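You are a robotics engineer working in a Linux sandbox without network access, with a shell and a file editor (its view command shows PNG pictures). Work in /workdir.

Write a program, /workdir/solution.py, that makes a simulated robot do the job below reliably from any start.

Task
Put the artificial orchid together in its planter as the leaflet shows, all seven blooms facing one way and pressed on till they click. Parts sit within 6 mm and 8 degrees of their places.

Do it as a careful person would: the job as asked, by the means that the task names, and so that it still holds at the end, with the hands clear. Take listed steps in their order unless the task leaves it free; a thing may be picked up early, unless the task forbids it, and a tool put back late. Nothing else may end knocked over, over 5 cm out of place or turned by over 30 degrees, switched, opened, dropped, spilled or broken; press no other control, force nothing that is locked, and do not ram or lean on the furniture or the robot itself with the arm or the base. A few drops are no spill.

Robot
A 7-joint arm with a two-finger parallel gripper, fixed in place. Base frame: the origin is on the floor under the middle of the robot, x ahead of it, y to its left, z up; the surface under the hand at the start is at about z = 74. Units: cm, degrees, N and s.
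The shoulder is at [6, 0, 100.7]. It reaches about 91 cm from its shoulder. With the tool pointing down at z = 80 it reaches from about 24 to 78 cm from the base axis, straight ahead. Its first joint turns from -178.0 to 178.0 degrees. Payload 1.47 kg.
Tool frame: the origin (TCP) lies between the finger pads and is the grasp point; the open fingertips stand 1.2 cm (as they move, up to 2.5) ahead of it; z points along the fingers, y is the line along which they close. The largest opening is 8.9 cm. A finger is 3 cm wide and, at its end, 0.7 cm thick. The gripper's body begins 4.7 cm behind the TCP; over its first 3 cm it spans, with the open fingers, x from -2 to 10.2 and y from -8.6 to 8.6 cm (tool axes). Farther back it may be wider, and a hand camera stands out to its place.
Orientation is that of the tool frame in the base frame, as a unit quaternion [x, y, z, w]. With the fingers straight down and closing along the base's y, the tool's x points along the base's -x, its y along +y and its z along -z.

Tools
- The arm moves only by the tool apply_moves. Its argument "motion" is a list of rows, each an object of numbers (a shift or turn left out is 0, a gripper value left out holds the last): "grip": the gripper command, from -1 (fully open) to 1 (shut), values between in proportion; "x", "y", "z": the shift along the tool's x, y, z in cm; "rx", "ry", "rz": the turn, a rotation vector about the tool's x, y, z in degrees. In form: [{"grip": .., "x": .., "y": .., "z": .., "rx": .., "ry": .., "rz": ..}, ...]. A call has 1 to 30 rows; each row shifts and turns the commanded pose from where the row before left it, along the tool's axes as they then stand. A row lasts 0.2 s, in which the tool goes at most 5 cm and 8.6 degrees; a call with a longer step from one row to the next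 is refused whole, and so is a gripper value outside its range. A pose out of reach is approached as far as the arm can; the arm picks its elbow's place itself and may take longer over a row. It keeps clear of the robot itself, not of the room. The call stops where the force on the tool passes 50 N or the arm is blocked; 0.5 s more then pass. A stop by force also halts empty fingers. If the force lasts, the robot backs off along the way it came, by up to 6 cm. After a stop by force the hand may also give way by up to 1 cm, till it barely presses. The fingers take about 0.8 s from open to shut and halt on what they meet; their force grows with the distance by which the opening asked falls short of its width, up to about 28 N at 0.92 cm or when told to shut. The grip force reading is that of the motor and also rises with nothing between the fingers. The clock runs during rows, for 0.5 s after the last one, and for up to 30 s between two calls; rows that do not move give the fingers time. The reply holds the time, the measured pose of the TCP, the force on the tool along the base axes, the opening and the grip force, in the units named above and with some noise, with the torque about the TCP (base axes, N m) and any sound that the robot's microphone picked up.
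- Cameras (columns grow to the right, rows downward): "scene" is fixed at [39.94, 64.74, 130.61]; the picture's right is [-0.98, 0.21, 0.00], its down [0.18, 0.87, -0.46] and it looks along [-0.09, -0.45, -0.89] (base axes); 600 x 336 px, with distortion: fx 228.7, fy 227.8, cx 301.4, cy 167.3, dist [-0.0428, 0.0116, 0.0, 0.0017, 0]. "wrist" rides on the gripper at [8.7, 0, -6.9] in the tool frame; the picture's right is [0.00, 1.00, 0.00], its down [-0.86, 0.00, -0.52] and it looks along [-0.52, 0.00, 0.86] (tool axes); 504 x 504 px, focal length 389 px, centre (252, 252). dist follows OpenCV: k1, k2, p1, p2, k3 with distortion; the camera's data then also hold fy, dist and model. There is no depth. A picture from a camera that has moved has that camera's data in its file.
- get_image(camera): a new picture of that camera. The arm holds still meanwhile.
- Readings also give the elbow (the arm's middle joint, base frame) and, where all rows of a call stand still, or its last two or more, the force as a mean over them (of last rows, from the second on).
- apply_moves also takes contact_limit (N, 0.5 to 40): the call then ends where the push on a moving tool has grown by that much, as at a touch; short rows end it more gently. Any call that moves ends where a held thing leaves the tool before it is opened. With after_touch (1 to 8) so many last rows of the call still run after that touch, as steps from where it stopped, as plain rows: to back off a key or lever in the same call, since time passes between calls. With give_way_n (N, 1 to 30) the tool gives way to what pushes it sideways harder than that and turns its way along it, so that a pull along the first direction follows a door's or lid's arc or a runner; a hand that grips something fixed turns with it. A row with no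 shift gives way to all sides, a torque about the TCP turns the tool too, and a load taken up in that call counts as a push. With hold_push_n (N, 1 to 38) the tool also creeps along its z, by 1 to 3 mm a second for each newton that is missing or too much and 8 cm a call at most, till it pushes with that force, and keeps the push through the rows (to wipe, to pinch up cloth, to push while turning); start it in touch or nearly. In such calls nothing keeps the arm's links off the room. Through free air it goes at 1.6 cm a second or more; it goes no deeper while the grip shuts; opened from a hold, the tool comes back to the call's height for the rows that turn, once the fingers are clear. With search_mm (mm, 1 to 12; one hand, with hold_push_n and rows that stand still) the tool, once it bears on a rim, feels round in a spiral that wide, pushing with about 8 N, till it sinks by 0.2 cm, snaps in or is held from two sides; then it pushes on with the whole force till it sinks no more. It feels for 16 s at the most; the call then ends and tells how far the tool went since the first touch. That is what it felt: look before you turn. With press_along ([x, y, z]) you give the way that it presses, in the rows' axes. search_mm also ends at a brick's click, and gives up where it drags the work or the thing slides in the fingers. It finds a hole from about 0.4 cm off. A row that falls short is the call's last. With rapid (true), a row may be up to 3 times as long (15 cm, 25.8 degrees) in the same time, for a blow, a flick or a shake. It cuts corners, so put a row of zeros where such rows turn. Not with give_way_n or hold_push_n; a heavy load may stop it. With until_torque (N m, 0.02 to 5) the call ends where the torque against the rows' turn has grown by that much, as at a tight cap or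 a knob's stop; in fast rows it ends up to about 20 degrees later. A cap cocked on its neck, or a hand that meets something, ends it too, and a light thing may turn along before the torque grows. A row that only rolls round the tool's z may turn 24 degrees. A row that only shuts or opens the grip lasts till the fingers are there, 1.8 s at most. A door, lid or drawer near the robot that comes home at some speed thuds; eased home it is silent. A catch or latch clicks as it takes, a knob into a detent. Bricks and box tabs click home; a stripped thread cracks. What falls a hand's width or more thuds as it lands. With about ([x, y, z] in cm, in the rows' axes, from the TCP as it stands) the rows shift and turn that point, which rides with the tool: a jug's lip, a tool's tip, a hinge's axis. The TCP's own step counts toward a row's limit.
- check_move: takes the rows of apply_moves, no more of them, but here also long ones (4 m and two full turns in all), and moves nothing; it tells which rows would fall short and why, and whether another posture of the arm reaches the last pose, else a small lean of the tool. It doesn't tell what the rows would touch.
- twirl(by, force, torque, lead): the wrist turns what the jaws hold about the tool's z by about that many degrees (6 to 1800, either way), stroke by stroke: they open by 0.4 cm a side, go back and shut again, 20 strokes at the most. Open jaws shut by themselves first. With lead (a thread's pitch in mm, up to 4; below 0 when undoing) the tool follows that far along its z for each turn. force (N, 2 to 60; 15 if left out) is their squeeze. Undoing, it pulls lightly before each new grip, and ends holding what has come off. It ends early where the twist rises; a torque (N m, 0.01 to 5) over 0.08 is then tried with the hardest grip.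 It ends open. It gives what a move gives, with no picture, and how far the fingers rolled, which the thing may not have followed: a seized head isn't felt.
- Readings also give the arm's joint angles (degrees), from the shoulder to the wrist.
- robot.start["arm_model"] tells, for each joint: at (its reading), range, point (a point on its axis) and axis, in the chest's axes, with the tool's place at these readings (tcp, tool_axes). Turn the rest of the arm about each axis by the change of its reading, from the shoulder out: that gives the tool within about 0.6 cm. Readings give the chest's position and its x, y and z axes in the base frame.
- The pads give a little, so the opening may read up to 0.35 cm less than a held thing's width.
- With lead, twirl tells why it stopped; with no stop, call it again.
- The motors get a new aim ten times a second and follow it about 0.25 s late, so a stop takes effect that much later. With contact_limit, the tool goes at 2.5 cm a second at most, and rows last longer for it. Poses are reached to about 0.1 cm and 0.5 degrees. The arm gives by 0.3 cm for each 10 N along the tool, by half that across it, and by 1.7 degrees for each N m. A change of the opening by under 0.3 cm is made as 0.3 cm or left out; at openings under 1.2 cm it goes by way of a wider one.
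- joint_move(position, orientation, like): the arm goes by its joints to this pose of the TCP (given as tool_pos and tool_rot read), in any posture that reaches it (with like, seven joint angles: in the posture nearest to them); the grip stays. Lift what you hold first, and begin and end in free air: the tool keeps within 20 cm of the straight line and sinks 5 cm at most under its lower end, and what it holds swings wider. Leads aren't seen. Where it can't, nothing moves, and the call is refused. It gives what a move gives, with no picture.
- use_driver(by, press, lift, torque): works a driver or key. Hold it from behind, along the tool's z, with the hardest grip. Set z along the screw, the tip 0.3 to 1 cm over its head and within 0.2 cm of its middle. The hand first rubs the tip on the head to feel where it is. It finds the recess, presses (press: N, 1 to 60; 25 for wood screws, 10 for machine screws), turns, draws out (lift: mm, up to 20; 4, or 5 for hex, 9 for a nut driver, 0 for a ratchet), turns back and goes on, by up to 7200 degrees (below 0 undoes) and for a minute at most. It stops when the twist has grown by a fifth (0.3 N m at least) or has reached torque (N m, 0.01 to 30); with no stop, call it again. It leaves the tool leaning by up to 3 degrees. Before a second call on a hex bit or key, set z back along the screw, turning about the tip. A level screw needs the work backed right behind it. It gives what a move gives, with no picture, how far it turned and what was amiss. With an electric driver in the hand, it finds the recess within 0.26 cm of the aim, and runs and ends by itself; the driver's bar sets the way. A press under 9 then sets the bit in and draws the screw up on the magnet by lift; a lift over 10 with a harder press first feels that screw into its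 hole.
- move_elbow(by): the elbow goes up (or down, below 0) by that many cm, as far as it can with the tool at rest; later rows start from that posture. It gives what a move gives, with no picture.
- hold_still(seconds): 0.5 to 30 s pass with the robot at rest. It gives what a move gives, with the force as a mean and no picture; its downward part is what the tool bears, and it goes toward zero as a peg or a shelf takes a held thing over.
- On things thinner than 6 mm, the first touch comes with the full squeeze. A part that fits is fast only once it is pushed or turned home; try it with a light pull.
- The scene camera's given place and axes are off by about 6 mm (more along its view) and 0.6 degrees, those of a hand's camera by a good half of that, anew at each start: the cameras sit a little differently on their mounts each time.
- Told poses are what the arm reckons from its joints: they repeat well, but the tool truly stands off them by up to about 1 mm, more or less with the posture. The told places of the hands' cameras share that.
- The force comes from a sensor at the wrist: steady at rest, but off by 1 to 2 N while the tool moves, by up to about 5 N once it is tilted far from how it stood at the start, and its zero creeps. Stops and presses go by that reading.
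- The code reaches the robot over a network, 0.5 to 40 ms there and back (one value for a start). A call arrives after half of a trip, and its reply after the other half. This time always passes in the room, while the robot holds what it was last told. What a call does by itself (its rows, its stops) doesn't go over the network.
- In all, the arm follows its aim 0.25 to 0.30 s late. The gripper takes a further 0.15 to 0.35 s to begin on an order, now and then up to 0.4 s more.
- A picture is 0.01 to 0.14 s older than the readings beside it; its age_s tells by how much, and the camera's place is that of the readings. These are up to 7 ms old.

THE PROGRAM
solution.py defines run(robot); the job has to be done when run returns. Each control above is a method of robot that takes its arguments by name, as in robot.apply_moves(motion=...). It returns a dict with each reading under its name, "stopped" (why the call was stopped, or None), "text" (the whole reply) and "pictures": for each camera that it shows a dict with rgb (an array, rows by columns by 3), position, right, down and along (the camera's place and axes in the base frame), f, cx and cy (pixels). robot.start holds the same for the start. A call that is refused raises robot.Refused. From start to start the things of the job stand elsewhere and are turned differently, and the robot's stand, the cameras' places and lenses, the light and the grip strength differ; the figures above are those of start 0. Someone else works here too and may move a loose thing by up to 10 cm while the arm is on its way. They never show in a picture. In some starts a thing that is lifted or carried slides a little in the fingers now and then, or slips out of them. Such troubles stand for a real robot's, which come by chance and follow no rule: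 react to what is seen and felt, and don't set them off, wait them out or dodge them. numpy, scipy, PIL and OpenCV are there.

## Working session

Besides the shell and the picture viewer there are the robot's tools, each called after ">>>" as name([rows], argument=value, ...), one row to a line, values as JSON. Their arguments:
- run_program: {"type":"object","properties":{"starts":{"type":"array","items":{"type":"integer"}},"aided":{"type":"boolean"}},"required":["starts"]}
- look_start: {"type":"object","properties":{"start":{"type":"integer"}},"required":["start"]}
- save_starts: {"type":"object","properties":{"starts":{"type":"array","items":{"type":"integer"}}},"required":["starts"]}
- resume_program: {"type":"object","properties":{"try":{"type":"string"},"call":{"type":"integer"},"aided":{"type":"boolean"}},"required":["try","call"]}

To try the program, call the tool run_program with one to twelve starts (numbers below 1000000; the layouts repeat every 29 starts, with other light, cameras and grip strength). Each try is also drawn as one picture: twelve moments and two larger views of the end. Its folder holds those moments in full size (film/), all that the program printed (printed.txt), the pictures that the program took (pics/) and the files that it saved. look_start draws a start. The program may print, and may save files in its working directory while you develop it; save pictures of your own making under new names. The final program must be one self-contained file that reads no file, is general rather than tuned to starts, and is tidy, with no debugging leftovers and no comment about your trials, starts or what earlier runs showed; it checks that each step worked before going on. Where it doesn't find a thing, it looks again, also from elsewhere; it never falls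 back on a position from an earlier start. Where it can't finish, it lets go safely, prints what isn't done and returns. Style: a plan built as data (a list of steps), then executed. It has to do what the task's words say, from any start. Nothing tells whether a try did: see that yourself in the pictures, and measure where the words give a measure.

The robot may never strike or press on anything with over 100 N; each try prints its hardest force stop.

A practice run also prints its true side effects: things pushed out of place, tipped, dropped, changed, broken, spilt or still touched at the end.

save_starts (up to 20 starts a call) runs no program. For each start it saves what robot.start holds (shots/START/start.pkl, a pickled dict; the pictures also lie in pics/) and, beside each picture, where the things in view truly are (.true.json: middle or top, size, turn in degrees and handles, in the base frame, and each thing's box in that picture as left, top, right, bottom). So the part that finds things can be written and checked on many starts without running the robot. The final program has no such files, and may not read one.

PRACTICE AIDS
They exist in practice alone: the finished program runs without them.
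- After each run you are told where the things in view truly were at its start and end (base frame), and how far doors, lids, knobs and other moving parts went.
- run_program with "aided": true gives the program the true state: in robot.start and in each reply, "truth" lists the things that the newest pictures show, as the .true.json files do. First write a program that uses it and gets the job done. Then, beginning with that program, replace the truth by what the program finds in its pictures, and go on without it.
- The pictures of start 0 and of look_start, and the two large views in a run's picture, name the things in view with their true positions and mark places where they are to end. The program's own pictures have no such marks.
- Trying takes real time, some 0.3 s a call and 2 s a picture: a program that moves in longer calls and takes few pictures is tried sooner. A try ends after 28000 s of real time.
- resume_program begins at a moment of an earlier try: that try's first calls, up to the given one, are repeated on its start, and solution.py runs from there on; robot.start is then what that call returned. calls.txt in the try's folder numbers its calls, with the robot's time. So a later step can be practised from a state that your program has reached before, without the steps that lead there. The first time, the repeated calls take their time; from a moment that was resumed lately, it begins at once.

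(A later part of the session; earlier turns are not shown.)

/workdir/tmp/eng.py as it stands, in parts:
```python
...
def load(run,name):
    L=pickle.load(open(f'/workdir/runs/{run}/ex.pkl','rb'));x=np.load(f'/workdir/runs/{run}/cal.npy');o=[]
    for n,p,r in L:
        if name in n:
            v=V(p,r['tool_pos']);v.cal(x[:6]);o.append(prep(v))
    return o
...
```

>>> run_program(starts=[116,117,118,119,120,122,123,124,125,126,127,144], aided=false)

```text
start 116: the program ran to its end; ended at 1083 s after 773 calls; force stops 0; side effects: none; picture: runs/051_start116/film.png
truly, at the start (base frame, cm): stone planter middle [36.8, 47.9, 77.5], turned -55.0 degrees; moss block middle [27.6, 41.7, 76.0], turned -45.0 degrees; long leaf middle [19.9, 76.7, 75.3], turned -176.0 degrees; long leaf middle [37.0, 71.6, 75.3], turned -9.0 degrees; short leaf middle [16.7, 42.8, 75.2], turned -24.0 degrees; short leaf middle [1.7, 69.0, 75.2], turned -111.0 degrees; short flower spike middle [61.4, 37.7, 82.7], turned -45.0 degrees; tall flower spike middle [65.2, 41.9, 86.7], turned -45.0 degrees; orchid bloom middle [51.9, 37.8, 78.5], turned -47.0 degrees; orchid bloom middle [56.5, 32.8, 78.5], turned -47.0 degrees; orchid bloom middle [61.1, 27.8, 78.5], turned -47.0 degrees; orchid bloom middle [65.8, 22.8, 78.5], turned -47.0 degrees; orchid bloom middle [49.2, 30.7, 78.5], turned -47.0 degrees; orchid bloom middle [53.8, 25.7, 78.5], turned -47.0 degrees; orchid bloom middle [58.5, 20.7, 78.5], turned -47.0 degrees; bloom peg block middle [56.3, 27.9, 75.9], turned -47.0 degrees
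truly, at the end (base frame, cm): stone planter middle [31.8, 47.6, 77.5], turned -61.0 degrees; moss block middle [31.7, 47.5, 80.4], turned 119.0 degrees; long leaf middle [37.9, 36.5, 84.2], turned -61.0 degrees; long leaf middle [25.6, 58.5, 84.2], turned 119.0 degrees; short leaf middle [27.0, 44.8, 84.2], turned -151.0 degrees; short leaf middle [36.5, 50.2, 84.2], turned 29.0 degrees; short flower spike middle [26.2, 57.1, 88.2], turned -61.0 degrees; tall flower spike middle [35.8, 40.1, 92.2], turned -61.0 degrees; orchid bloom middle [31.2, 47.8, 103.0], turned -61.0 degrees; orchid bloom middle [39.0, 33.9, 102.6], turned -61.0 degrees; orchid bloom middle [33.9, 43.0, 105.0], turned -61.0 degrees; orchid bloom middle [36.5, 38.4, 105.0], turned -61.0 degrees; orchid bloom middle [23.1, 62.0, 95.3], turned -62.0 degrees; orchid bloom middle [28.1, 52.9, 97.3], turned -61.0 degrees; orchid bloom middle [25.6, 57.5, 97.2], turned -61.0 degrees; leaf block middle [12.0, 66.1, 75.5], turned -66.0 degrees
The orchid is put together.

start 117: the program ran to its end; ended at 1046 s after 745 calls; force stops 0; side effects: none; picture: runs/051_start117/film.png
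truly, at the start (base frame, cm): stone planter middle [46.6, 48.7, 77.5], turned 163.0 degrees; moss block middle [32.7, 38.4, 76.0], turned -71.0 degrees; long leaf middle [30.5, 69.6, 78.7], turned 129.0 degrees; long leaf middle [24.8, 64.9, 78.7], turned 129.0 degrees; short leaf middle [20.3, 58.7, 78.8], turned 129.0 degrees; short leaf middle [10.2, 54.0, 75.2], turned -78.0 degrees; short flower spike middle [69.7, 29.2, 82.7], turned -48.0 degrees; tall flower spike middle [73.7, 33.2, 86.7], turned -48.0 degrees; orchid bloom middle [54.8, 28.7, 78.5], turned -61.0 degrees; orchid bloom middle [58.1, 22.7, 78.5], turned -61.0 degrees; orchid bloom middle [61.4, 16.8, 78.5], turned -61.0 degrees; orchid bloom middle [64.7, 10.8, 78.5], turned -61.0 degrees; orchid bloom middle [50.5, 22.4, 78.5], turned -61.0 degrees; orchid bloom middle [53.8, 16.4, 78.5], turned -61.0 degrees; orchid bloom middle [57.1, 10.5, 78.5], turned -61.0 degrees; leaf block middle [24.5, 59.4, 75.5], turned -51.0 degrees
truly, at the end (base frame, cm): stone planter middle [41.3, 44.7, 77.5], turned 163.0 degrees; moss block middle [41.3, 44.7, 80.4], turned -17.0 degrees; long leaf middle [29.2, 48.3, 84.2], turned 163.0 degrees; long leaf middle [53.3, 41.0, 84.2], turned -17.0 degrees; short leaf middle [39.7, 39.5, 84.2], turned -107.0 degrees; short leaf middle [42.9, 49.9, 84.2], turned 73.0 degrees; short flower spike middle [51.9, 41.6, 88.2], turned 163.0 degrees; tall flower spike middle [33.2, 47.3, 92.2], turned 163.0 degrees; orchid bloom middle [41.8, 45.0, 103.0], turned 163.0 degrees; orchid bloom middle [26.6, 49.7, 102.6], turned 165.0 degrees; orchid bloom middle [36.6, 46.6, 105.0], turned 164.0 degrees; orchid bloom middle [31.6, 48.2, 105.0], turned 164.0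 degrees; orchid bloom middle [57.5, 40.2, 95.3], turned 162.0 degrees; orchid bloom middle [47.5, 43.3, 97.3], turned 163.0 degrees; orchid bloom middle [52.6, 41.7, 97.2], turned 162.0 degrees; leaf block middle [24.5, 59.3, 75.5], turned -51.0 degrees
The orchid is put together.

start 118: the program ran to its end; ended at 1105 s after 844 calls; force stops 0; side effects: none; picture: runs/051_start118/film.png
truly, at the start (base frame, cm): stone planter middle [42.3, 46.6, 77.5], turned -48.0 degrees; moss block middle [27.9, 41.3, 76.0], turned -11.0 degrees; long leaf middle [54.8, 53.6, 75.3], turned -46.0 degrees; long leaf middle [26.7, 72.3, 78.7], turned 136.0 degrees; short leaf middle [4.0, 58.3, 75.2], turned 51.0 degrees; short leaf middle [5.4, 50.7, 75.2], turned 6.0 degrees; short flower spike middle [68.7, 26.5, 82.7], turned -61.0 degrees; tall flower spike middle [73.4, 29.4, 86.7], turned -61.0 degrees; orchid bloom middle [49.9, 27.1, 78.5], turned -44.0 degrees; orchid bloom middle [54.8, 22.4, 78.5], turned -44.0 degrees; orchid bloom middle [59.8, 17.8, 78.5], turned -44.0 degrees; orchid bloom middle [64.7, 13.1, 78.5], turned -44.0 degrees; orchid bloom middle [47.7, 19.9, 78.5], turned -44.0 degrees; orchid bloom middle [52.6, 15.2, 78.5], turned -44.0 degrees; orchid bloom middle [57.5, 10.5, 78.5], turned -44.0 degrees; leaf block middle [27.1, 66.8, 75.5], turned -44.0 degrees
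truly, at the end (base frame, cm): stone planter middle [41.7, 47.5, 77.5], turned -47.0 degrees; moss block middle [41.7, 47.4, 80.4], turned -47.0 degrees; long leaf middle [33.1, 56.7, 84.2], turned 133.0 degrees; long leaf middle [50.3, 38.2, 84.2], turned -47.0 degrees; short leaf middle [45.7, 51.1, 84.2], turned 43.0 degrees; short leaf middle [37.7, 43.7, 84.2], turned -137.0 degrees; short flower spike middle [34.1, 55.5, 88.2], turned -47.0 degrees; tall flower spike middle [47.4, 41.3, 92.2], turned -47.0 degrees; orchid bloom middle [30.0, 59.6, 95.3], turned -46.0 degrees; orchid bloom middle [52.1, 36.0, 102.6], turned -47.0 degrees; orchid bloom middle [44.9, 43.7, 105.0], turned -47.0 degrees; orchid bloom middle [48.6, 39.8, 105.0], turned -47.0 degrees; orchid bloom middle [37.1, 51.9, 97.3], turned -47.0 degrees; orchid bloom middle [33.5, 55.8, 97.2], turned -47.0 degrees; orchid bloom middle [41.2, 47.7, 103.0], turned -47.0 degrees; bloom peg block middle [54.7, 17.6, 75.9], turned -44.0 degrees
Looking again: the moss slipped out of the hand.
Looking again: the long leaf is not where it was.
The orchid is put together.

start 119: the program ran to its end; ended at 1005 s after 750 calls; force stops 0; side effects: none; picture: runs/051_start119/film.png
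truly, at the start (base frame, cm): stone planter middle [46.4, 48.3, 77.5], turned 135.0 degrees; moss block middle [49.7, 28.2, 76.0], turned -131.0 degrees; long leaf middle [37.1, 66.7, 76.9], turned -159.0 degrees; long leaf middle [51.0, 57.9, 75.3], turned -35.0 degrees; short leaf middle [16.7, 63.0, 75.2], turned 155.0 degrees; short leaf middle [28.7, 42.2, 75.2], turned 128.0 degrees; short flower spike middle [76.8, 23.5, 82.7], turned -50.0 degrees; orchid bloom middle [58.8, 22.4, 78.5], turned -35.0 degrees; orchid bloom middle [64.4, 18.5, 78.5], turned -35.0 degrees; orchid bloom middle [70.0, 14.6, 78.5], turned -35.0 degrees; orchid bloom middle [75.5, 10.7, 78.5], turned -35.0 degrees; orchid bloom middle [57.7, 14.8, 78.5], turned -35.0 degrees; orchid bloom middle [63.3, 11.0, 78.5], turned -35.0 degrees; orchid bloom middle [68.9, 7.1, 78.5], turned -35.0 degrees; leaf block middle [31.1, 58.7, 75.5], turned -45.0 degrees
truly, at the end (base frame, cm): stone planter middle [44.0, 46.4, 77.5], turned 131.0 degrees; moss block middle [44.0, 46.4, 80.4], turned -49.0 degrees; long leaf middle [52.3, 36.8, 84.2], turned -49.0 degrees; long leaf middle [35.7, 55.9, 84.2], turned 131.0 degrees; short leaf middle [48.1, 49.9, 84.2], turned 41.0 degrees; short leaf middle [39.9, 42.8, 84.2], turned -139.0 degrees; short flower spike middle [36.6, 54.6, 88.2], turned -49.0 degrees; tall flower spike middle [49.5, 40.0, 92.2], turned -49.0 degrees; orchid bloom middle [39.4, 50.9, 97.3], turned -49.0 degrees; orchid bloom middle [43.5, 46.5, 103.0], turned -49.0 degrees; orchid bloom middle [47.0, 42.4, 105.0], turned -49.0 degrees; orchid bloom middle [50.5, 38.4, 105.0], turned -49.0 degrees; orchid bloom middle [32.5, 58.8, 95.3], turned -49.0 degrees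; orchid bloom middle [35.9, 54.9, 97.2], turned -49.0 degrees; orchid bloom middle [53.9, 34.6, 102.6], turned -49.0 degrees; bloom peg block middle [65.0, 13.7, 75.9], turned -35.0 degrees
The orchid is put together.

start 120: the program ran to its end; ended at 1342 s after 905 calls; force stops 0; side effects: none; picture: runs/051_start120/film.png
truly, at the start (base frame, cm): stone planter middle [29.5, 45.7, 77.5], turned -33.0 degrees; moss block middle [30.1, 22.2, 76.0], turned -24.0 degrees; long leaf middle [5.8, 68.4, 75.3], turned -91.0 degrees; long leaf middle [15.4, 77.5, 78.7], turned 138.0 degrees; short leaf middle [32.2, 59.3, 75.2], turned 64.0 degrees; short leaf middle [10.8, 45.6, 75.2], turned 46.0 degrees; short flower spike middle [55.8, 31.7, 82.7], turned -49.0 degrees; tall flower spike middle [59.8, 35.6, 86.7], turned -49.0 degrees; orchid bloom middle [41.7, 34.4, 78.5], turned -44.0 degrees; orchid bloom middle [46.6, 29.7, 78.5], turned -44.0 degrees; orchid bloom middle [51.5, 25.0, 78.5], turned -44.0 degrees; orchid bloom middle [56.4, 20.3, 78.5], turned -44.0 degrees; orchid bloom middle [39.4, 27.2, 78.5], turned -44.0 degrees; orchid bloom middle [44.3, 22.4, 78.5], turned -44.0 degrees; orchid bloom middle [49.3, 17.7, 78.5], turned -44.0 degrees
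truly, at the end (base frame, cm): stone planter middle [22.6, 51.0, 77.5], turned -34.0 degrees; moss block middle [22.6, 51.0, 80.4], turned -33.0 degrees; long leaf middle [12.1, 58.0, 84.2], turned 147.0 degrees; long leaf middle [33.2, 44.0, 84.2], turned -33.0 degrees; short leaf middle [25.6, 55.5, 84.2], turned 57.0 degrees; short leaf middle [19.6, 46.5, 84.2], turned -123.0 degrees; short flower spike middle [13.4, 57.0, 88.2], turned -33.0 degrees; tall flower spike middle [29.6, 46.3, 92.2], turned -34.0 degrees; orchid bloom middle [31.0, 45.0, 105.0], turned -33.0 degrees; orchid bloom middle [22.0, 51.0, 103.0], turned -33.0 degrees; orchid bloom middle [12.6, 57.1, 97.2], turned -33.0 degrees; orchid bloom middle [8.3, 60.0, 95.3], turned -33.0 degrees; orchid bloom middle [26.6, 47.9, 105.0], turned -34.0 degrees; orchid bloom middle [35.3, 42.2, 102.6], turned -34.0 degrees; orchid bloom middle [17.0, 54.2, 97.3], turned -33.0 degrees; bloom peg block middle [46.4, 24.9, 75.9], turned -42.0 degrees
Looking again: the long leaf is not where it was.
Looking again: the bloom slipped out of the hand.
The orchid is put together.

start 122: the program ran to its end; ended at 956 s after 695 calls; force stops 0; side effects: none; picture: runs/051_start122/film.png
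truly, at the start (base frame, cm): stone planter middle [47.6, 7.5, 77.5], turned 62.0 degrees; moss block middle [32.8, 9.2, 76.0], turned -97.0 degrees; long leaf middle [67.8, 32.7, 75.3], turned -12.0 degrees; long leaf middle [47.7, 34.2, 78.7], turned 81.0 degrees; short leaf middle [28.3, 43.3, 75.2], turned 104.0 degrees; short leaf middle [31.3, 19.9, 75.2], turned -152.0 degrees; short flower spike middle [50.1, -19.2, 82.7], turned -101.0 degrees; tall flower spike middle [55.7, -19.9, 86.7], turned -101.0 degrees; orchid bloom middle [38.8, -11.5, 78.5], turned -90.0 degrees; orchid bloom middle [38.8, -18.3, 78.5], turned -90.0 degrees; orchid bloom middle [38.9, -25.1, 78.5], turned -90.0 degrees; orchid bloom middle [38.9, -31.9, 78.5], turned -90.0 degrees; orchid bloom middle [32.0, -14.9, 78.5], turned -90.0 degrees; orchid bloom middle [32.1, -21.7, 78.5], turned -90.0 degrees; orchid bloom middle [32.1, -28.5, 78.5], turned -90.0 degrees; spike block middle [53.2, -17.9, 75.5], turned -101.0 degrees
truly, at the end (base frame, cm): stone planter middle [44.1, 11.0, 77.5], turned 57.0 degrees; moss block middle [44.2, 11.0, 80.4], turned -123.0 degrees; long leaf middle [51.1, 21.5, 84.2], turned 57.0 degrees; long leaf middle [37.2, 0.4, 84.2], turned -123.0 degrees; short leaf middle [48.7, 8.0, 84.2], turned -33.0 degrees; short leaf middle [39.6, 13.9, 84.2], turned 147.0 degrees; short flower spike middle [38.2, 1.7, 88.2], turned 57.0 degrees; tall flower spike middle [48.8, 18.0, 92.2], turned 57.0 degrees; orchid bloom middle [35.2, -3.3, 95.3], turned 55.0 degrees; orchid bloom middle [44.0, 10.5, 103.0], turned 56.0 degrees; orchid bloom middle [47.0, 15.0, 105.0], turned 57.0 degrees; orchid bloom middle [49.9, 19.5, 105.0], turned 57.0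 degrees; orchid bloom middle [40.9, 5.4, 97.3], turned 56.0 degrees; orchid bloom middle [38.0, 1.0, 97.2], turned 55.0 degrees; orchid bloom middle [52.7, 23.8, 102.6], turned 57.0 degrees; spike block middle [53.2, -17.9, 75.5], turned -101.0 degrees
The orchid is put together.

start 123: the program ran to its end; ended at 1176 s after 839 calls; force stops 0; side effects: none; picture: runs/051_start123/film.png
truly, at the start (base frame, cm): stone planter middle [42.7, 40.6, 77.5], turned -44.0 degrees; moss block middle [44.3, 9.3, 76.0], turned -53.0 degrees; long leaf middle [26.4, 75.3, 75.3], turned -147.0 degrees; long leaf middle [25.2, 55.6, 78.7], turned 118.0 degrees; short leaf middle [4.6, 41.3, 74.9], turned 148.0 degrees; short leaf middle [45.7, 69.9, 78.2], turned -11.0 degrees; short flower spike middle [66.0, 18.9, 82.7], turned -43.0 degrees; tall flower spike middle [69.6, 23.2, 86.7], turned -43.0 degrees; orchid bloom middle [52.9, 22.9, 78.5], turned -46.0 degrees; orchid bloom middle [57.6, 18.0, 78.5], turned -46.0 degrees; orchid bloom middle [62.3, 13.1, 78.5], turned -46.0 degrees; orchid bloom middle [67.0, 8.2, 78.5], turned -46.0 degrees; orchid bloom middle [50.4, 15.8, 78.5], turned -46.0 degrees; orchid bloom middle [55.1, 10.8, 78.5], turned -46.0 degrees; orchid bloom middle [59.8, 5.9, 78.5], turned -46.0 degrees; leaf block middle [23.8, 50.3, 75.5], turned -62.0 degrees
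truly, at the end (base frame, cm): stone planter middle [45.9, 42.4, 77.5], turned -39.0 degrees; moss block middle [45.9, 42.4, 80.4], turned -39.0 degrees; long leaf middle [55.7, 34.4, 84.2], turned -39.0 degrees; long leaf middle [36.1, 50.4, 84.2], turned 141.0 degrees; short leaf middle [42.5, 38.2, 84.2], turned -129.0 degrees; short leaf middle [49.4, 46.6, 84.2], turned 51.0 degrees; short flower spike middle [37.3, 49.3, 88.2], turned -39.0 degrees; tall flower spike middle [52.4, 37.0, 92.2], turned -39.0 degrees; orchid bloom middle [32.6, 52.8, 95.3], turned -39.0 degrees; orchid bloom middle [57.7, 32.4, 102.6], turned -39.0 degrees; orchid bloom middle [49.6, 39.0, 105.0], turned -39.0 degrees; orchid bloom middle [53.7, 35.6, 105.0], turned -39.0 degrees; orchid bloom middle [40.7, 46.2, 97.3], turned -39.0 degrees; orchid bloom middle [36.6, 49.5, 97.2], turned -38.0 degrees; orchid bloom middle [45.3, 42.4, 103.0], turned -39.0 degrees; spike block middle [66.5, 22.2, 75.5], turned -43.0 degrees
Looking again: the long leaf slipped out of the hand.
The orchid is put together.

start 124: the program ran to its end; ended at 1112 s after 799 calls; force stops 0; side effects: none; picture: runs/051_start124/film.png
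truly, at the start (base frame, cm): stone planter middle [51.6, 46.3, 77.5], turned 142.0 degrees; moss block middle [24.7, 37.3, 76.0], turned -37.0 degrees; long leaf middle [43.1, 61.2, 75.3], turned -144.0 degrees; long leaf middle [35.0, 55.6, 75.3], turned 71.0 degrees; short leaf middle [25.7, 47.9, 75.2], turned -127.0 degrees; short leaf middle [12.0, 59.6, 75.2], turned -37.0 degrees; short flower spike middle [68.5, 22.6, 82.7], turned -47.0 degrees; tall flower spike middle [72.4, 26.6, 86.7], turned -47.0 degrees; orchid bloom middle [48.6, 25.8, 78.5], turned -41.0 degrees; orchid bloom middle [53.7, 21.4, 78.5], turned -41.0 degrees; orchid bloom middle [58.9, 16.9, 78.5], turned -41.0 degrees; orchid bloom middle [64.0, 12.4, 78.5], turned -41.0 degrees; orchid bloom middle [46.7, 18.5, 78.5], turned -41.0 degrees; orchid bloom middle [51.8, 14.0, 78.5], turned -41.0 degrees; orchid bloom middle [56.9, 9.5, 78.5], turned -41.0 degrees; bloom peg block middle [54.0, 16.5, 75.9], turned -41.0 degrees
truly, at the end (base frame, cm): stone planter middle [48.2, 43.1, 77.5], turned 147.0 degrees; moss block middle [48.2, 43.0, 80.4], turned -33.0 degrees; long leaf middle [37.6, 49.9, 84.2], turned 147.0 degrees; long leaf middle [58.8, 36.2, 84.2], turned -33.0 degrees; short leaf middle [51.2, 47.6, 84.2], turned 57.0 degrees; short leaf middle [45.3, 38.4, 84.2], turned -123.0 degrees; short flower spike middle [57.5, 37.1, 88.2], turned 147.0 degrees; tall flower spike middle [41.1, 47.6, 92.2], turned 147.0 degrees; orchid bloom middle [58.3, 37.0, 97.2], turned 146.0 degrees; orchid bloom middle [35.4, 51.6, 102.6], turned 148.0 degrees; orchid bloom middle [44.1, 45.9, 105.0], turned 147.0 degrees; orchid bloom middle [39.7, 48.8, 105.0], turned 148.0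 degrees; orchid bloom middle [62.6, 34.2, 95.3], turned 146.0 degrees; orchid bloom middle [53.8, 39.9, 97.3], turned 146.0 degrees; orchid bloom middle [48.7, 42.9, 103.0], turned 146.0 degrees; bloom peg block middle [53.9, 16.5, 75.9], turned -41.0 degrees
The orchid is put together.

start 125: the program ran to its end; ended at 1370 s after 1004 calls; force stops 0; side effects: orchid bloom2 on the floor; picture: runs/051_start125/film.png
truly, at the start (base frame, cm): stone planter middle [38.9, 33.2, 77.5], turned 45.0 degrees; moss block middle [51.6, 7.7, 76.0], turned 116.0 degrees; long leaf middle [33.0, 68.4, 75.4], turned 20.0 degrees; long leaf middle [53.2, 49.2, 75.3], turned -23.0 degrees; short leaf middle [9.7, 51.6, 75.2], turned -14.0 degrees; short leaf middle [28.8, 40.0, 75.2], turned 130.0 degrees; short flower spike middle [68.3, 26.1, 82.7], turned -54.0 degrees; tall flower spike middle [72.7, 29.7, 86.7], turned -54.0 degrees; orchid bloom middle [53.3, 28.6, 78.5], turned -41.0 degrees; orchid bloom middle [58.5, 24.2, 78.5], turned -41.0 degrees; orchid bloom middle [63.6, 19.7, 78.5], turned -41.0 degrees; orchid bloom middle [68.8, 15.3, 78.5], turned -41.0 degrees; orchid bloom middle [51.5, 21.2, 78.5], turned -41.0 degrees; orchid bloom middle [56.6, 16.8, 78.5], turned -41.0 degrees; orchid bloom middle [61.8, 12.4, 78.5], turned -41.0 degrees; bloom peg block middle [58.8, 19.3, 75.9], turned -41.0 degrees
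truly, at the end (base frame, cm): stone planter middle [38.9, 33.2, 77.5], turned 45.0 degrees; moss block middle [38.9, 33.1, 80.4], turned 45.0 degrees; long leaf middle [47.9, 42.0, 84.2], turned 45.0 degrees; long leaf middle [29.9, 24.2, 84.2], turned -135.0 degrees; short leaf middle [35.0, 37.0, 84.2], turned 135.0 degrees; short leaf middle [42.7, 29.2, 84.2], turned -45.0 degrees; short flower spike middle [46.7, 40.9, 88.2], turned -135.0 degrees; tall flower spike middle [32.9, 27.1, 92.2], turned -135.0 degrees; orchid bloom middle [47.0, 41.6, 97.2], turned -136.0 degrees; orchid bloom middle [27.9, 22.3, 102.6], turned -135.0 degrees; orchid bloom middle [35.3, 29.6, 105.0], turned -135.0 degrees; orchid bloom middle [50.7, 45.2, 95.3], turned -136.0 degrees; orchid bloom middle [43.2, 37.9, 97.3], turned -136.0 degrees; orchid bloom middle [39.2, 33.5, 103.0], turned -136.0 degrees; bloom peg block middle [58.7, 19.3, 75.9], turned -40.0 degrees; spike block middle [69.4, 29.3, 75.5], turned -54.0 degrees
Looking again: the bloom slipped out of the hand.
Looking again: no bloom is to be seen.
Looking again: no bloom is to be seen.
Looking again: no bloom is to be seen.
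Looking again: no bloom is to be seen.
Looking again: no bloom is to be seen.
Looking again: no bloom is to be seen.
Looking again: no bloom is to be seen.
Not done: the tall spike has 3 of 4 of the part "bloom".
The orchid has not passed its last check.

start 126: the program ran to its end; ended at 1135 s after 819 calls; force stops 0; side effects: none; picture: runs/051_start126/film.png
truly, at the start (base frame, cm): stone planter middle [46.2, 53.9, 77.5], turned 157.0 degrees; moss block middle [29.6, 34.0, 76.0], turned -56.0 degrees; long leaf middle [27.4, 80.5, 75.3], turned -100.0 degrees; long leaf middle [12.6, 40.5, 74.9], turned 138.0 degrees; short leaf middle [41.3, 65.4, 75.2], turned -128.0 degrees; short leaf middle [28.4, 59.7, 75.2], turned -154.0 degrees; short flower spike middle [65.5, 28.9, 82.7], turned -45.0 degrees; tall flower spike middle [69.2, 33.0, 86.7], turned -45.0 degrees; orchid bloom middle [50.1, 32.0, 78.5], turned -45.0 degrees; orchid bloom middle [55.0, 27.2, 78.5], turned -45.0 degrees; orchid bloom middle [59.8, 22.4, 78.5], turned -45.0 degrees; orchid bloom middle [64.6, 17.6, 78.5], turned -45.0 degrees; orchid bloom middle [47.7, 24.8, 78.5], turned -45.0 degrees; orchid bloom middle [52.6, 20.0, 78.5], turned -45.0 degrees; orchid bloom middle [57.4, 15.2, 78.5], turned -45.0 degrees; bloom peg block middle [54.9, 22.3, 75.9], turned -45.0 degrees
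truly, at the end (base frame, cm): stone planter middle [42.3, 47.3, 77.5], turned 152.0 degrees; moss block middle [42.3, 47.3, 80.4], turned -28.0 degrees; long leaf middle [53.4, 41.4, 84.2], turned -28.0 degrees; long leaf middle [31.2, 53.3, 84.2], turned 152.0 degrees; short leaf middle [39.7, 42.5, 84.2], turned -118.0 degrees; short leaf middle [44.9, 52.1, 84.2], turned 62.0 degrees; short flower spike middle [52.1, 42.2, 88.2], turned 152.0 degrees; tall flower spike middle [34.9, 51.4, 92.2], turned 152.0 degrees; orchid bloom middle [57.3, 39.7, 95.3], turned 151.0 degrees; orchid bloom middle [28.9, 54.9, 102.6], turned 152.0 degrees; orchid bloom middle [38.1, 50.0, 105.0], turned 152.0 degrees; orchid bloom middle [33.4, 52.5, 105.0], turned 152.0 degrees; orchid bloom middle [48.1, 44.6, 97.3], turned 151.0 degrees; orchid bloom middle [52.8, 42.1, 97.2], turned 151.0 degrees; orchid bloom middle [42.9, 47.4, 103.0], turned 151.0 degrees; bloom peg block middle [54.7, 22.4, 75.9], turned -45.0 degrees
The orchid is put together.

start 127: the program ran to its end; ended at 1066 s after 791 calls; force stops 0; side effects: none; picture: runs/051_start127/film.png
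truly, at the start (base frame, cm): stone planter middle [48.5, 43.8, 77.5], turned -37.0 degrees; moss block middle [37.4, 34.6, 76.0], turned 114.0 degrees; long leaf middle [20.7, 77.0, 75.3], turned 102.0 degrees; long leaf middle [20.3, 60.6, 78.7], turned 135.0 degrees; short leaf middle [16.1, 41.3, 75.2], turned -172.0 degrees; short leaf middle [12.4, 56.7, 75.2], turned -107.0 degrees; short flower spike middle [69.2, 17.9, 82.7], turned -31.0 degrees; tall flower spike middle [71.8, 22.8, 86.7], turned -31.0 degrees; orchid bloom middle [47.7, 25.1, 78.5], turned -46.0 degrees; orchid bloom middle [52.4, 20.2, 78.5], turned -46.0 degrees; orchid bloom middle [57.1, 15.3, 78.5], turned -46.0 degrees; orchid bloom middle [61.8, 10.4, 78.5], turned -46.0 degrees; orchid bloom middle [45.1, 18.0, 78.5], turned -46.0 degrees; orchid bloom middle [49.8, 13.1, 78.5], turned -46.0 degrees; orchid bloom middle [54.6, 8.2, 78.5], turned -46.0 degrees; bloom peg block middle [52.2, 15.4, 75.9], turned -46.0 degrees
truly, at the end (base frame, cm): stone planter middle [42.1, 48.9, 77.5], turned -42.0 degrees; moss block middle [42.0, 48.8, 80.4], turned 138.0 degrees; long leaf middle [32.7, 57.3, 84.2], turned 138.0 degrees; long leaf middle [51.4, 40.4, 84.2], turned -42.0 degrees; short leaf middle [45.7, 52.9, 84.2], turned 48.0 degrees; short leaf middle [38.4, 44.8, 84.2], turned -132.0 degrees; short flower spike middle [33.8, 56.2, 88.2], turned -42.0 degrees; tall flower spike middle [48.3, 43.1, 92.2], turned -42.0 degrees; orchid bloom middle [45.5, 45.3, 105.0], turned -42.0 degrees; orchid bloom middle [53.3, 38.3, 102.6], turned -43.0 degrees; orchid bloom middle [41.5, 49.0, 103.0], turned -42.0 degrees; orchid bloom middle [49.4, 41.7, 105.0], turned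 -42.0 degrees; orchid bloom middle [37.1, 52.9, 97.3], turned -42.0 degrees; orchid bloom middle [33.1, 56.5, 97.2], turned -42.0 degrees; orchid bloom middle [29.3, 60.0, 95.3], turned -42.0 degrees; leaf block middle [20.8, 54.8, 75.5], turned -45.0 degrees
Looking again: the planter is not where it was.
Looking again: the fingers met something beside the bloom.
The orchid is put together.

start 144: the program ran to its end; ended at 946 s after 693 calls; force stops 0; side effects: none; picture: runs/051_start144/film.png
truly, at the start (base frame, cm): stone planter middle [38.5, 47.9, 77.5], turned 111.0 degrees; moss block middle [34.8, 31.6, 76.0], turned 142.0 degrees; long leaf middle [36.0, 76.8, 75.3], turned 146.0 degrees; long leaf middle [21.8, 65.0, 78.7], turned 129.0 degrees; short leaf middle [17.3, 58.8, 78.8], turned 129.0 degrees; short leaf middle [17.0, 49.7, 75.2], turned 171.0 degrees; short flower spike middle [65.9, 28.5, 82.7], turned -46.0 degrees; tall flower spike middle [69.7, 32.6, 86.7], turned -46.0 degrees; orchid bloom middle [54.0, 25.1, 78.5], turned -61.0 degrees; orchid bloom middle [57.3, 19.2, 78.5], turned -61.0 degrees; orchid bloom middle [60.6, 13.2, 78.5], turned -61.0 degrees; orchid bloom middle [63.8, 7.2, 78.5], turned -61.0 degrees; orchid bloom middle [49.7, 18.9, 78.5], turned -61.0 degrees; orchid bloom middle [53.0, 12.9, 78.5], turned -61.0 degrees; orchid bloom middle [56.2, 7.0, 78.5], turned -61.0 degrees; bloom peg block middle [55.8, 14.5, 75.9], turned -61.0 degrees
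truly, at the end (base frame, cm): stone planter middle [36.7, 44.6, 77.5], turned 110.0 degrees; moss block middle [36.7, 44.6, 80.4], turned -70.0 degrees; long leaf middle [32.3, 56.4, 84.2], turned 110.0 degrees; long leaf middle [41.1, 32.7, 84.2], turned -70.0 degrees; short leaf middle [31.6, 42.7, 84.2], turned -160.0 degrees; short leaf middle [41.8, 46.4, 84.2], turned 20.0 degrees; short flower spike middle [32.8, 54.9, 88.2], turned -70.0 degrees; tall flower spike middle [39.6, 36.6, 92.2], turned -70.0 degrees; orchid bloom middle [36.2, 44.9, 103.0], turned -69.0 degrees; orchid bloom middle [38.1, 39.8, 105.0], turned -70.0 degrees; orchid bloom middle [41.8, 30.0, 102.6], turned -70.0 degrees; orchid bloom middle [40.0, 34.8, 105.0], turned -70.0 degrees; orchid bloom middle [34.2, 50.5, 97.3], turned -69.0 degrees; orchid bloom middle [32.3, 55.4, 97.2], turned -70.0 degrees; orchid bloom middle [30.6, 60.3, 95.3], turned -70.0 degrees; leaf block middle [21.4, 59.9, 75.5], turned -52.0 degrees
The orchid is put together.
```

View /workdir/runs/051_start125/film.png

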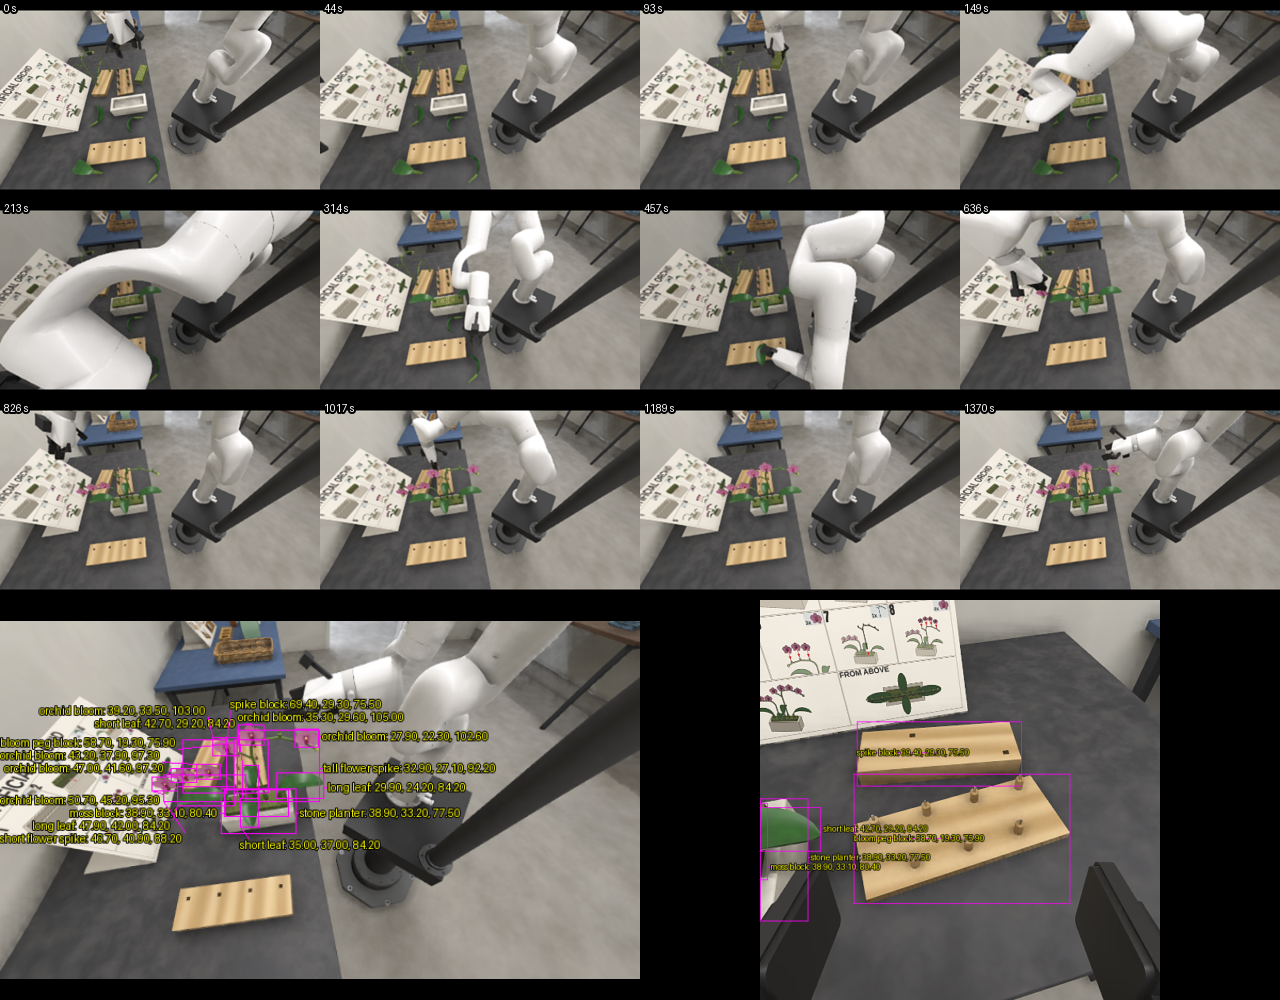

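```bash
cd /workdir && ls runs/051_start125 runs/051_start125/pics | head -20; ls runs/051_start125/pics | wc -l; grep -n -i "left the tool\|thud\|heard" runs/051_start125/calls.txt | cut -c1-250 | tail -20; head -5 runs/051_start125/calls.txt | cut -c1-250
```

```text
runs/051_start125:
calls.txt
film
film.png
pics
printed.txt
solution.py

runs/051_start125/pics:
000_scene.json
000_scene.png
000_wrist.json
000_wrist.png
007_wrist.json
007_wrist.png
010_wrist.json
010_wrist.png
015_wrist.json
015_wrist.png
018_wrist.json
390
1 0.8 s apply_moves
2 2.1 s apply_moves
3 4.3 s joint_move
4 5.5 s joint_move
5 6.6 s hold_still
```

```bash
cd /workdir && python - <<'E'
import json,glob,re
calls=[l.split() for l in open('runs/051_start125/calls.txt')]
t={int(c[0]):float(c[1]) for c in calls}
for f in sorted(glob.glob('runs/051_start125/pics/*_wrist.json'), key=lambda f:int(f.split('/')[-1].split('_')[0])):
    n=int(f.split('/')[-1].split('_')[0])
    if 560<t.get(n,0)<900:
        d=json.load(open(f)); 
        print(n,t.get(n),[round(x) for x in d['position']], end=' | ')
E
```

```text
345 562.3 [37, 35, 101] | 348 574.2 [37, 35, 105] | 351 579.6 [37, 35, 99] | 355 586.1 [37, 35, 97] | 359 591.7 [37, 35, 97] | 363 595.4 [37, 35, 101] | 368 601.5 [72, 21, 100] | 374 610.3 [72, 24, 100] | 383 620.4 [44, 36, 106] | 386 624.6 [44, 37, 109] | 389 628.2 [44, 36, 104] | 395 635.2 [44, 37, 101] | 399 640.0 [42, 36, 105] | 407 650.1 [46, 15, 90] | 413 657.8 [46, 15, 90] | 424 673.3 [45, 51, 107] | 427 677.5 [45, 51, 111] | 430 681.1 [45, 51, 105] | 452 708.2 [45, 51, 107] | 461 720.0 [51, 11, 89] | 467 728.2 [51, 11, 89] | 477 742.0 [38, 43, 108] | 480 746.4 [38, 43, 113] | 483 749.5 [38, 42, 107] | 498 766.1 [38, 42, 109] | 509 786.0 [48, 23, 89] | 515 795.2 [48, 23, 89] | 525 805.8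 [42, 47, 108] | 528 810.4 [42, 47, 112] | 532 813.1 [42, 47, 107] | 549 837.7 [42, 47, 108] | 555 845.9 [67, 27, 98] | 562 854.1 [68, 31, 101] | 573 867.2 [34, 32, 106] | 576 870.8 [34, 32, 110] | 579 874.5 [34, 32, 104] | 583 878.1 [34, 32, 102] | 586 882.8 [34, 32, 102] | 590 886.9 [30, 33, 104] | 
```

```bash
cd /workdir && python - <<'E'
import json,glob,re
calls=[l.split() for l in open('runs/051_start125/calls.txt')]
t={int(c[0]):float(c[1]) for c in calls}
for f in sorted(glob.glob('runs/051_start125/pics/*_wrist.json'), key=lambda f:int(f.split('/')[-1].split('_')[0])):
    n=int(f.split('/')[-1].split('_')[0])
    if 880<t.get(n,0)<1170:
        d=json.load(open(f)); 
        print(n,t.get(n),[round(x) for x in d['position']], end=' | ')
E
```

```text
586 882.8 [34, 32, 102] | 590 886.9 [30, 33, 104] | 600 901.5 [57, 6, 89] | 606 909.3 [56, 6, 89] | 615 918.6 [34, 39, 114] | 618 921.3 [34, 39, 118] | 621 926.0 [34, 39, 112] | 636 944.1 [34, 39, 114] | 646 956.6 [53, 18, 90] | 652 965.5 [53, 18, 90] | 662 977.1 [0, 52, 130] | 665 981.4 [27, 44, 130] | 668 983.5 [47, 23, 130] | 672 990.3 [52, -5, 130] | 675 992.5 [41, -32, 130] | 679 997.8 [69, -28, 124] | 682 1001.3 [74, 13, 124] | 685 1003.8 [56, 50, 124] | 688 1007.6 [21, 72, 124] | 695 1017.4 [59, 8, 102] | 702 1027.0 [39, 8, 101] | 710 1037.3 [58, 14, 90] | 717 1045.7 [58, 14, 90] | 726 1056.2 [23, 28, 114] | 729 1059.4 [23, 28, 118] | 732 1062.6 [23, 28, 112] | 743 1073.7 [23, 28, 114] | 752 1082.9 [63, 9, 90] | 759 1092.4 [64, 9, 89] | 768 1104.8 [30, 35, 116] | 771 1109.3 [30, 35, 120] | 774 1113.9 [30, 35, 114] | 786 1124.4 [30, 35, 116] | 790 1128.9 [18, 49, 130] | 793 1131.4 [41, 32, 130] | 796 1134.5 [51, 6, 130] | 799 1137.1 [47, -23, 130] | 804 1145.1 [28, -44, 130] | 808 1149.4 [56, -50, 124] | 811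 1153.7 [74, -13, 124] | 814 1156.5 [70, 28, 124] | 817 1163.0 [44, 61, 124] | 822 1166.6 [59, 8, 102] | 
```

```bash
cd /workdir && sed -n 646,662p runs/051_start125/calls.txt; python - <<'E'
import cv2,numpy as np,glob
ims=[cv2.imread(f'runs/051_start125/pics/{n}_wrist.png') for n in (646,652,668,672)]
cv2.imwrite('tmp/a.png',np.vstack([np.hstack(ims[:2]),np.hstack(ims[2:])]))
E
ls runs/051_start125/pics | grep -E "^6[4-7]" | tr '\n' ' '
```

```text
646 956.6 s apply_moves
647 958.4 s joint_move
648 960.0 s joint_move
649 961.7 s joint_move
650 963.2 s joint_move
651 964.4 s joint_move
652 965.5 s hold_still
653 965.5 s get_image
654 966.3 s apply_moves
655 968.1 s apply_moves
656 969.5 s apply_moves
657 970.9 s apply_moves
658 971.9 s hold_still
659 971.9 s get_image
660 974.0 s joint_move
661 975.5 s joint_move
662 977.1 s joint_move
646_wrist.json 646_wrist.png 652_wrist.json 652_wrist.png 662_wrist.json 662_wrist.png 665_wrist.json 665_wrist.png 668_wrist.json 668_wrist.png 672_wrist.json 672_wrist.png 675_wrist.json 675_wrist.png 679_wrist.json 679_wrist.png 
```

View /workdir/tmp/a.png

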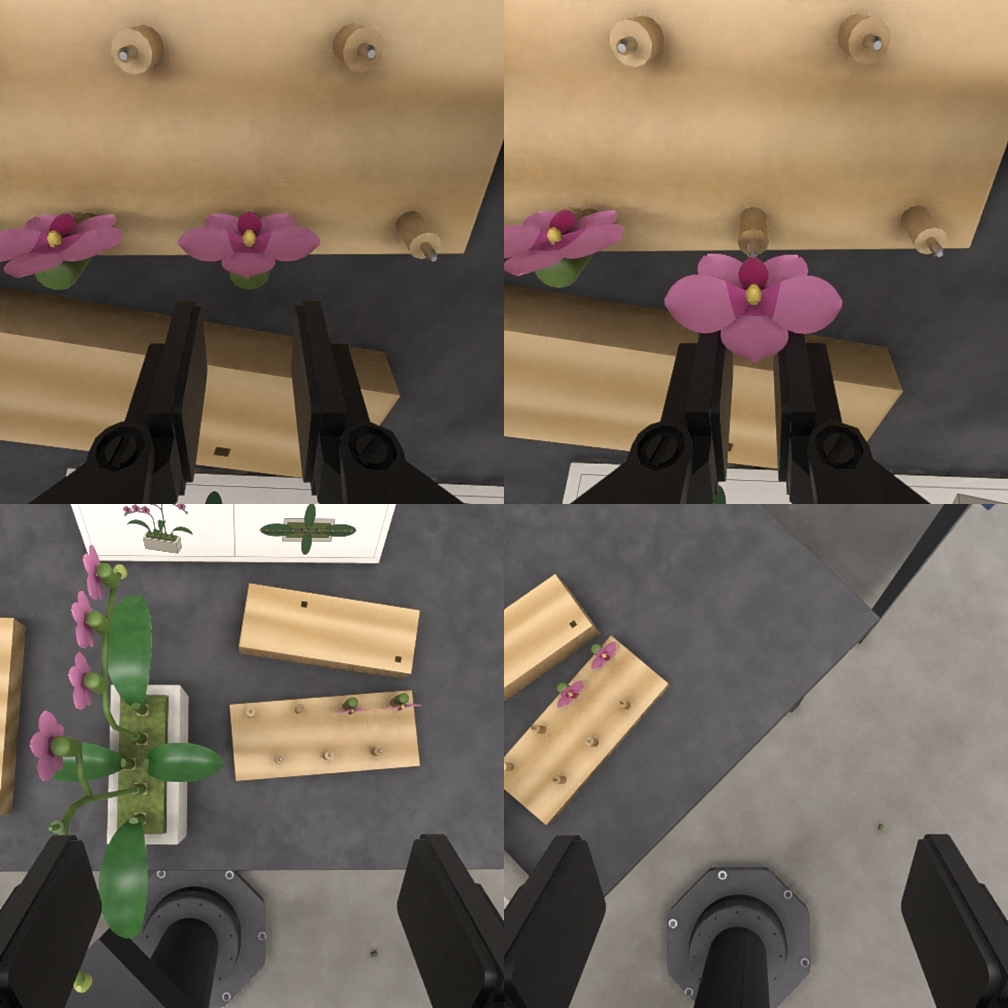

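```bash
cd /workdir && cat src/log.py | head -120; ls runs/050_start100 | head; sed -n 1,12p runs/050_start100/log.txt | cut -c1-260
```

```text
import pickle, time, traceback, sys
_L={'pics':[],'depth':0,'job':None,'on':0};_F=open('log.txt','w')
def note(*a):
    j=_L['job'];print('%6.1f'%(j.arm.reading['time_s'] if j else 0),' '*_L['depth'],*a,file=_F,flush=True)
def _d(x):
    if isinstance(x,Thing): return x.kind+str(x.place.round(1).tolist()).replace(' ','')
    if isinstance(x,Seat): return 'seat:'+x.base.kind+str(x.local[:3,3].round(1).tolist()).replace(' ','')+'%.0f'%yaw_of(x.local)
    if isinstance(x,Transfer): return f"<{_d(x.part)} {x.family.name}{offset(np.eye(4),x.family.skew)[3]:.0f} lean {angle((x.part.T@x.grasp)[:3,2],-Z):.0f}/{angle((x.seat.T@x.grasp)[:3,2],-Z):.0f} {_d(x.seat)} cost {x.cost:.0f}>"
    if isinstance(x,(list,tuple)): return '[%d]'%len(x)
    if isinstance(x,np.ndarray): return str(x[:3,3].round(1)) if x.shape==(4,4) else ''
    if isinstance(x,View): return ''
    return str(x)
def _state():
    j=_L['job'];return (j.camera.mount,j.camera.gain,[(t.kind,t.T.copy()) for t in j.things])
def _wrap(cls,name,quiet=False):
    f=getattr(cls,name,None)
    if f is None: return
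    def g(s,*a,**k):
        _L['job']=s;t0=time.process_time()
        if not quiet: note(name,*map(_d,a))
        _L['depth']+=1
        try: r=f(s,*a,**k)
        except Trouble as e:
            if not getattr(e,'told',0): note('TROUBLE',e);e.told=1
            raise
        finally: _L['depth']-=1
        dt=time.process_time()-t0
        if quiet==1 or (quiet==2 and not r): note(name,*map(_d,a),'->',_d(r),'(%.0fs)'%dt if dt>2 else '')
        return r
    setattr(cls,name,g)
_fit=fit
def fit(thing,views,others,*a,**k):
    r=_fit(thing,views,others,*a,**k)
    if _L['on']: _L['fits'].append((round(float(r[1]),2),int(r[2])))
    return r
def _wrapfit(name):
    f=getattr(Bench,name)
    def g(s,*a,**k):
        t=s.held if name=='track_hold' else a[0];T=t.T.copy();_L['on']=1;_L['fits']=[]
        try: r=f(s,*a,**k)
        finally: _L['on']=0
        F=_L['fits'];note(' #%d'%(len(_L['pics'])-1),name,t.kind,r,F[0] if len(F)==1 else (F[0],max(F[1:]),len(F)),(t.place-T[:3,3]).round(2),offset(T,t.T)[3:].round(1),_err(t))
        if _L['pics']: _L['pics'][-1][3]=_state();_L['pics'][-1][6]=_dump(s)
        return r
    setattr(Bench,name,g)
_NAME={'stone planter':'planter','moss block':'moss','leaf block':'leaf rack','spike block':'spike rack','bloom peg block':'bloom rack','short flower spike':'short spike','tall flower spike':'tall spike','orchid bloom':'bloom'}
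def _err(t):
    c=apply(t.T,(t.shape.hull.min(0)+t.shape.hull.max(0))/2)
    D=[c-x['centre'] for x in _L.get('truth') or () if isinstance(x,dict) and _NAME.get(x['name'],x['name'])==t.kind]
    return 'err '+str(min(D,key=length).round(1)) if D else ''
_feel=Job.feel_for_hole
def _feel2(s,*a):
    t=s.arm.reading['time_s'];_feel(s,*a);note('  feel %.0fs'%(s.arm.reading['time_s']-t),[l.split(': ',1)[1][:40] for l in s.arm.reading['text'].split('\n') if l.startswith(('the tool went','stopped'))])
Job.feel_for_hole=_feel2
_rel=Job.release
def _rel2(s,seat): note('  SEATED',s.held.kind,s.carried.family.name,seat.base.kind,offset(seat.T,s.held.T).round(2));return _rel(s,seat)
Job.release=_rel2
_wrapfit('track');_wrapfit('track_hold')
for n in ('survey','examine','pick','place','release','make_room','click_on','press_cap','gauge','fit_parts','inspect','lay_down','give_up'): _wrap(Job,n)
for n in ('plan','plan_over_rack','plan_over_table','choose','push_home','better_place'): _wrap(Job,n,1)
for n in ('go',): _wrap(Job,n,2)
_pic=Bench.picture
def _picture(s):
    _L['job']=s;v=_pic(s);p=_L['last']
    _L['pics'].append([sys._getframe(1).f_code.co_name,{k:x for k,x in p.items() if k!='rgb'},{k:x for k,x in s.arm.reading.items() if k not in ('pictures','truth')},_state(),_L.get('truth'),_L['calls'],_dump(s)])
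    return v
Bench.picture=_picture
_move=Bench.move
def _mv(s,*T,**k):
    r=_move(s,*T,**k)
    if k.get('contact_limit') and (k['contact_limit']!=5 or r) or k.get('rest')==2:
        note('  move',k.get('contact_limit',''),'left',(T[-1][:3,3]-s.arm.tool[:3,3]).round(2),'F',s.arm.force,'w',s.arm.width,'STOP' if r else '')
    return r
Bench.move=_mv
class _Robot:
    def __init__(s,r): s.r=r;s.start=r.start;s.Refused=r.Refused;_L['calls']=0
    def __getattr__(s,n):
        def g(**k):
            try: r=getattr(s.r,n)(**k)
            except s.r.Refused as e: note('REFUSED',n,str(e)[:30],np.round(k.get('like',0)));raise
            _L['calls']+=1
            if n=='get_image': _L['last']=r['pictures'][k['camera']];_L['truth']=r.get('truth')
            else:
                x=[l[:160] for l in r['text'].split('\n') if l.startswith('heard')]
                if x or (r['stopped'] and not k.get('contact_limit')): note('  !!',n,'call',_L['calls'],r['stopped'],x,'F',r['force'],'w',r['gripper_width'])
                if n=='apply_moves' and len(k['motion'])==1 and k['motion'][0]=={'grip':1.0}: note('  shut w',r['gripper_width'],'F',r['force'])
            return r
        return g
_run=run
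PLAN=[(getattr(Job,f.__name__),*a) for f,*a in PLAN]
def run(robot):
    try: _run(_Robot(robot))
    except Exception: note(traceback.format_exc());print(traceback.format_exc()[-400:])
    finally:
        note('END cpu %.0f'%time.process_time(),[(t.kind,t.base.kind) for t in _L['job'].things if t.base and t.base.kind not in RACKS].__len__())
        pickle.dump(_L['pics'],open('pics.pkl','wb'))
def _mkthing(kind): return Thing(kind,None)
def _mkfam(kind,i): return grasps_of(kind)[i]
class _P(pickle.Pickler):
    def persistent_id(s,o):
        if isinstance(o,(Block,Part)): return ('s',[k for k,v in SHAPES.items() if v is o][0])
        if isinstance(o,Grasps): return ('g',)+[(k,i) for k in list(STOCK)+['moss'] if k==_L['job'].carried.part.kind for i,f in enumerate(grasps_of(k)) if f is o][0]
        if isinstance(o,type) and o in (Thing,Seat,Transfer,Camera): return ('c',o.__name__)
    def reducer_override(s,o):
        if isinstance(o,(Thing,Seat,Transfer,Camera)): return (object.__new__,(type(o),),dict(o.__dict__))
        return NotImplemented
class _U(pickle.Unpickler):
    def persistent_load(s,p): return SHAPES[p[1]] if p[0]=='s' else globals()[p[1]] if p[0]=='c' else grasps_of(p[1])[p[2]]
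import io
def _dump(j):
    b=io.BytesIO();_P(b).dump(({k:v for k,v in j.__dict__.items() if k!='arm'},j.arm.grip));return b.getvalue()
def restore(j,run,i):
    import glob
    d,g=_U(io.BytesIO(pickle.load(open(sorted(glob.glob('/workdir/runs/%s*'%run))[-1]+'/pics.pkl','rb'))[i][6])).load()
    j.__dict__.update(d);j.arm.grip=g;_L['job']=j;return j
def restore_old(j,run,i,fam):
    import glob
    n,p,r,(m,g,th),tr,call=pickle.load(open(sorted(glob.glob('/workdir/runs/%s*'%run))[-1]+'/pics.pkl','rb'))[i][:6]
calls.txt
film
film.png
log.txt
pics
pics.pkl
printed.txt
solution.py
   0.0  survey
  58.5    #10 track moss True ((0.65, 384), (0.68, 384), 25) [-0.01  0.41  0.01] [ 0.  -0.   0.4] err [-0.   0.2  0. ]
  58.5    #10 track moss True (0.98, 384) [0.   0.01 0.  ] [ 0.  0. -0.] err [-0.1  0.   0. ]
  58.5  fit_parts moss planter 1
  58.5    plan moss[36.0,9.5,78.0] [2] -> <moss[36.0,9.5,78.0] sides0 lean 0/0 seat:planter[0.0,0.0,1.4]0 cost 22> 
  58.5   choose moss [2] -> <moss[36.0,9.5,78.0] sides0 lean 0/0 seat:planter[0.0,0.0,1.4]0 cost 22> 
  58.5   pick <moss[36.0,9.5,78.0] sides0 lean 0/0 seat:planter[0.0,0.0,1.4]0 cost 22>
  73.8     #11 track moss True (1.0, 192) [0.16 0.08 0.05] [ 0.   0.  -0.2] err [0.1 0.1 0.1]
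  76.9      move 4 left [0.01 0.   0.01] F [ 0.  -0.2  0.2] w 7.49 
  76.9      shut w 5.61 F [-0.8, -0.5, 2.7]
  81.5     #12 track_hold moss True ((0.45, 192), (1.0, 192), 57) [0.22 0.17 0.03] [ 0.6 -0.  -0.4] err [0.1 0.2 0.1]
  81.5    plan moss[36.4,9.8,83.1] [2] -> <moss[36.4,9.8,83.1] sides0 lean 0/1 seat:planter[0.0,0.0,1.4]180 cost 28> 
```

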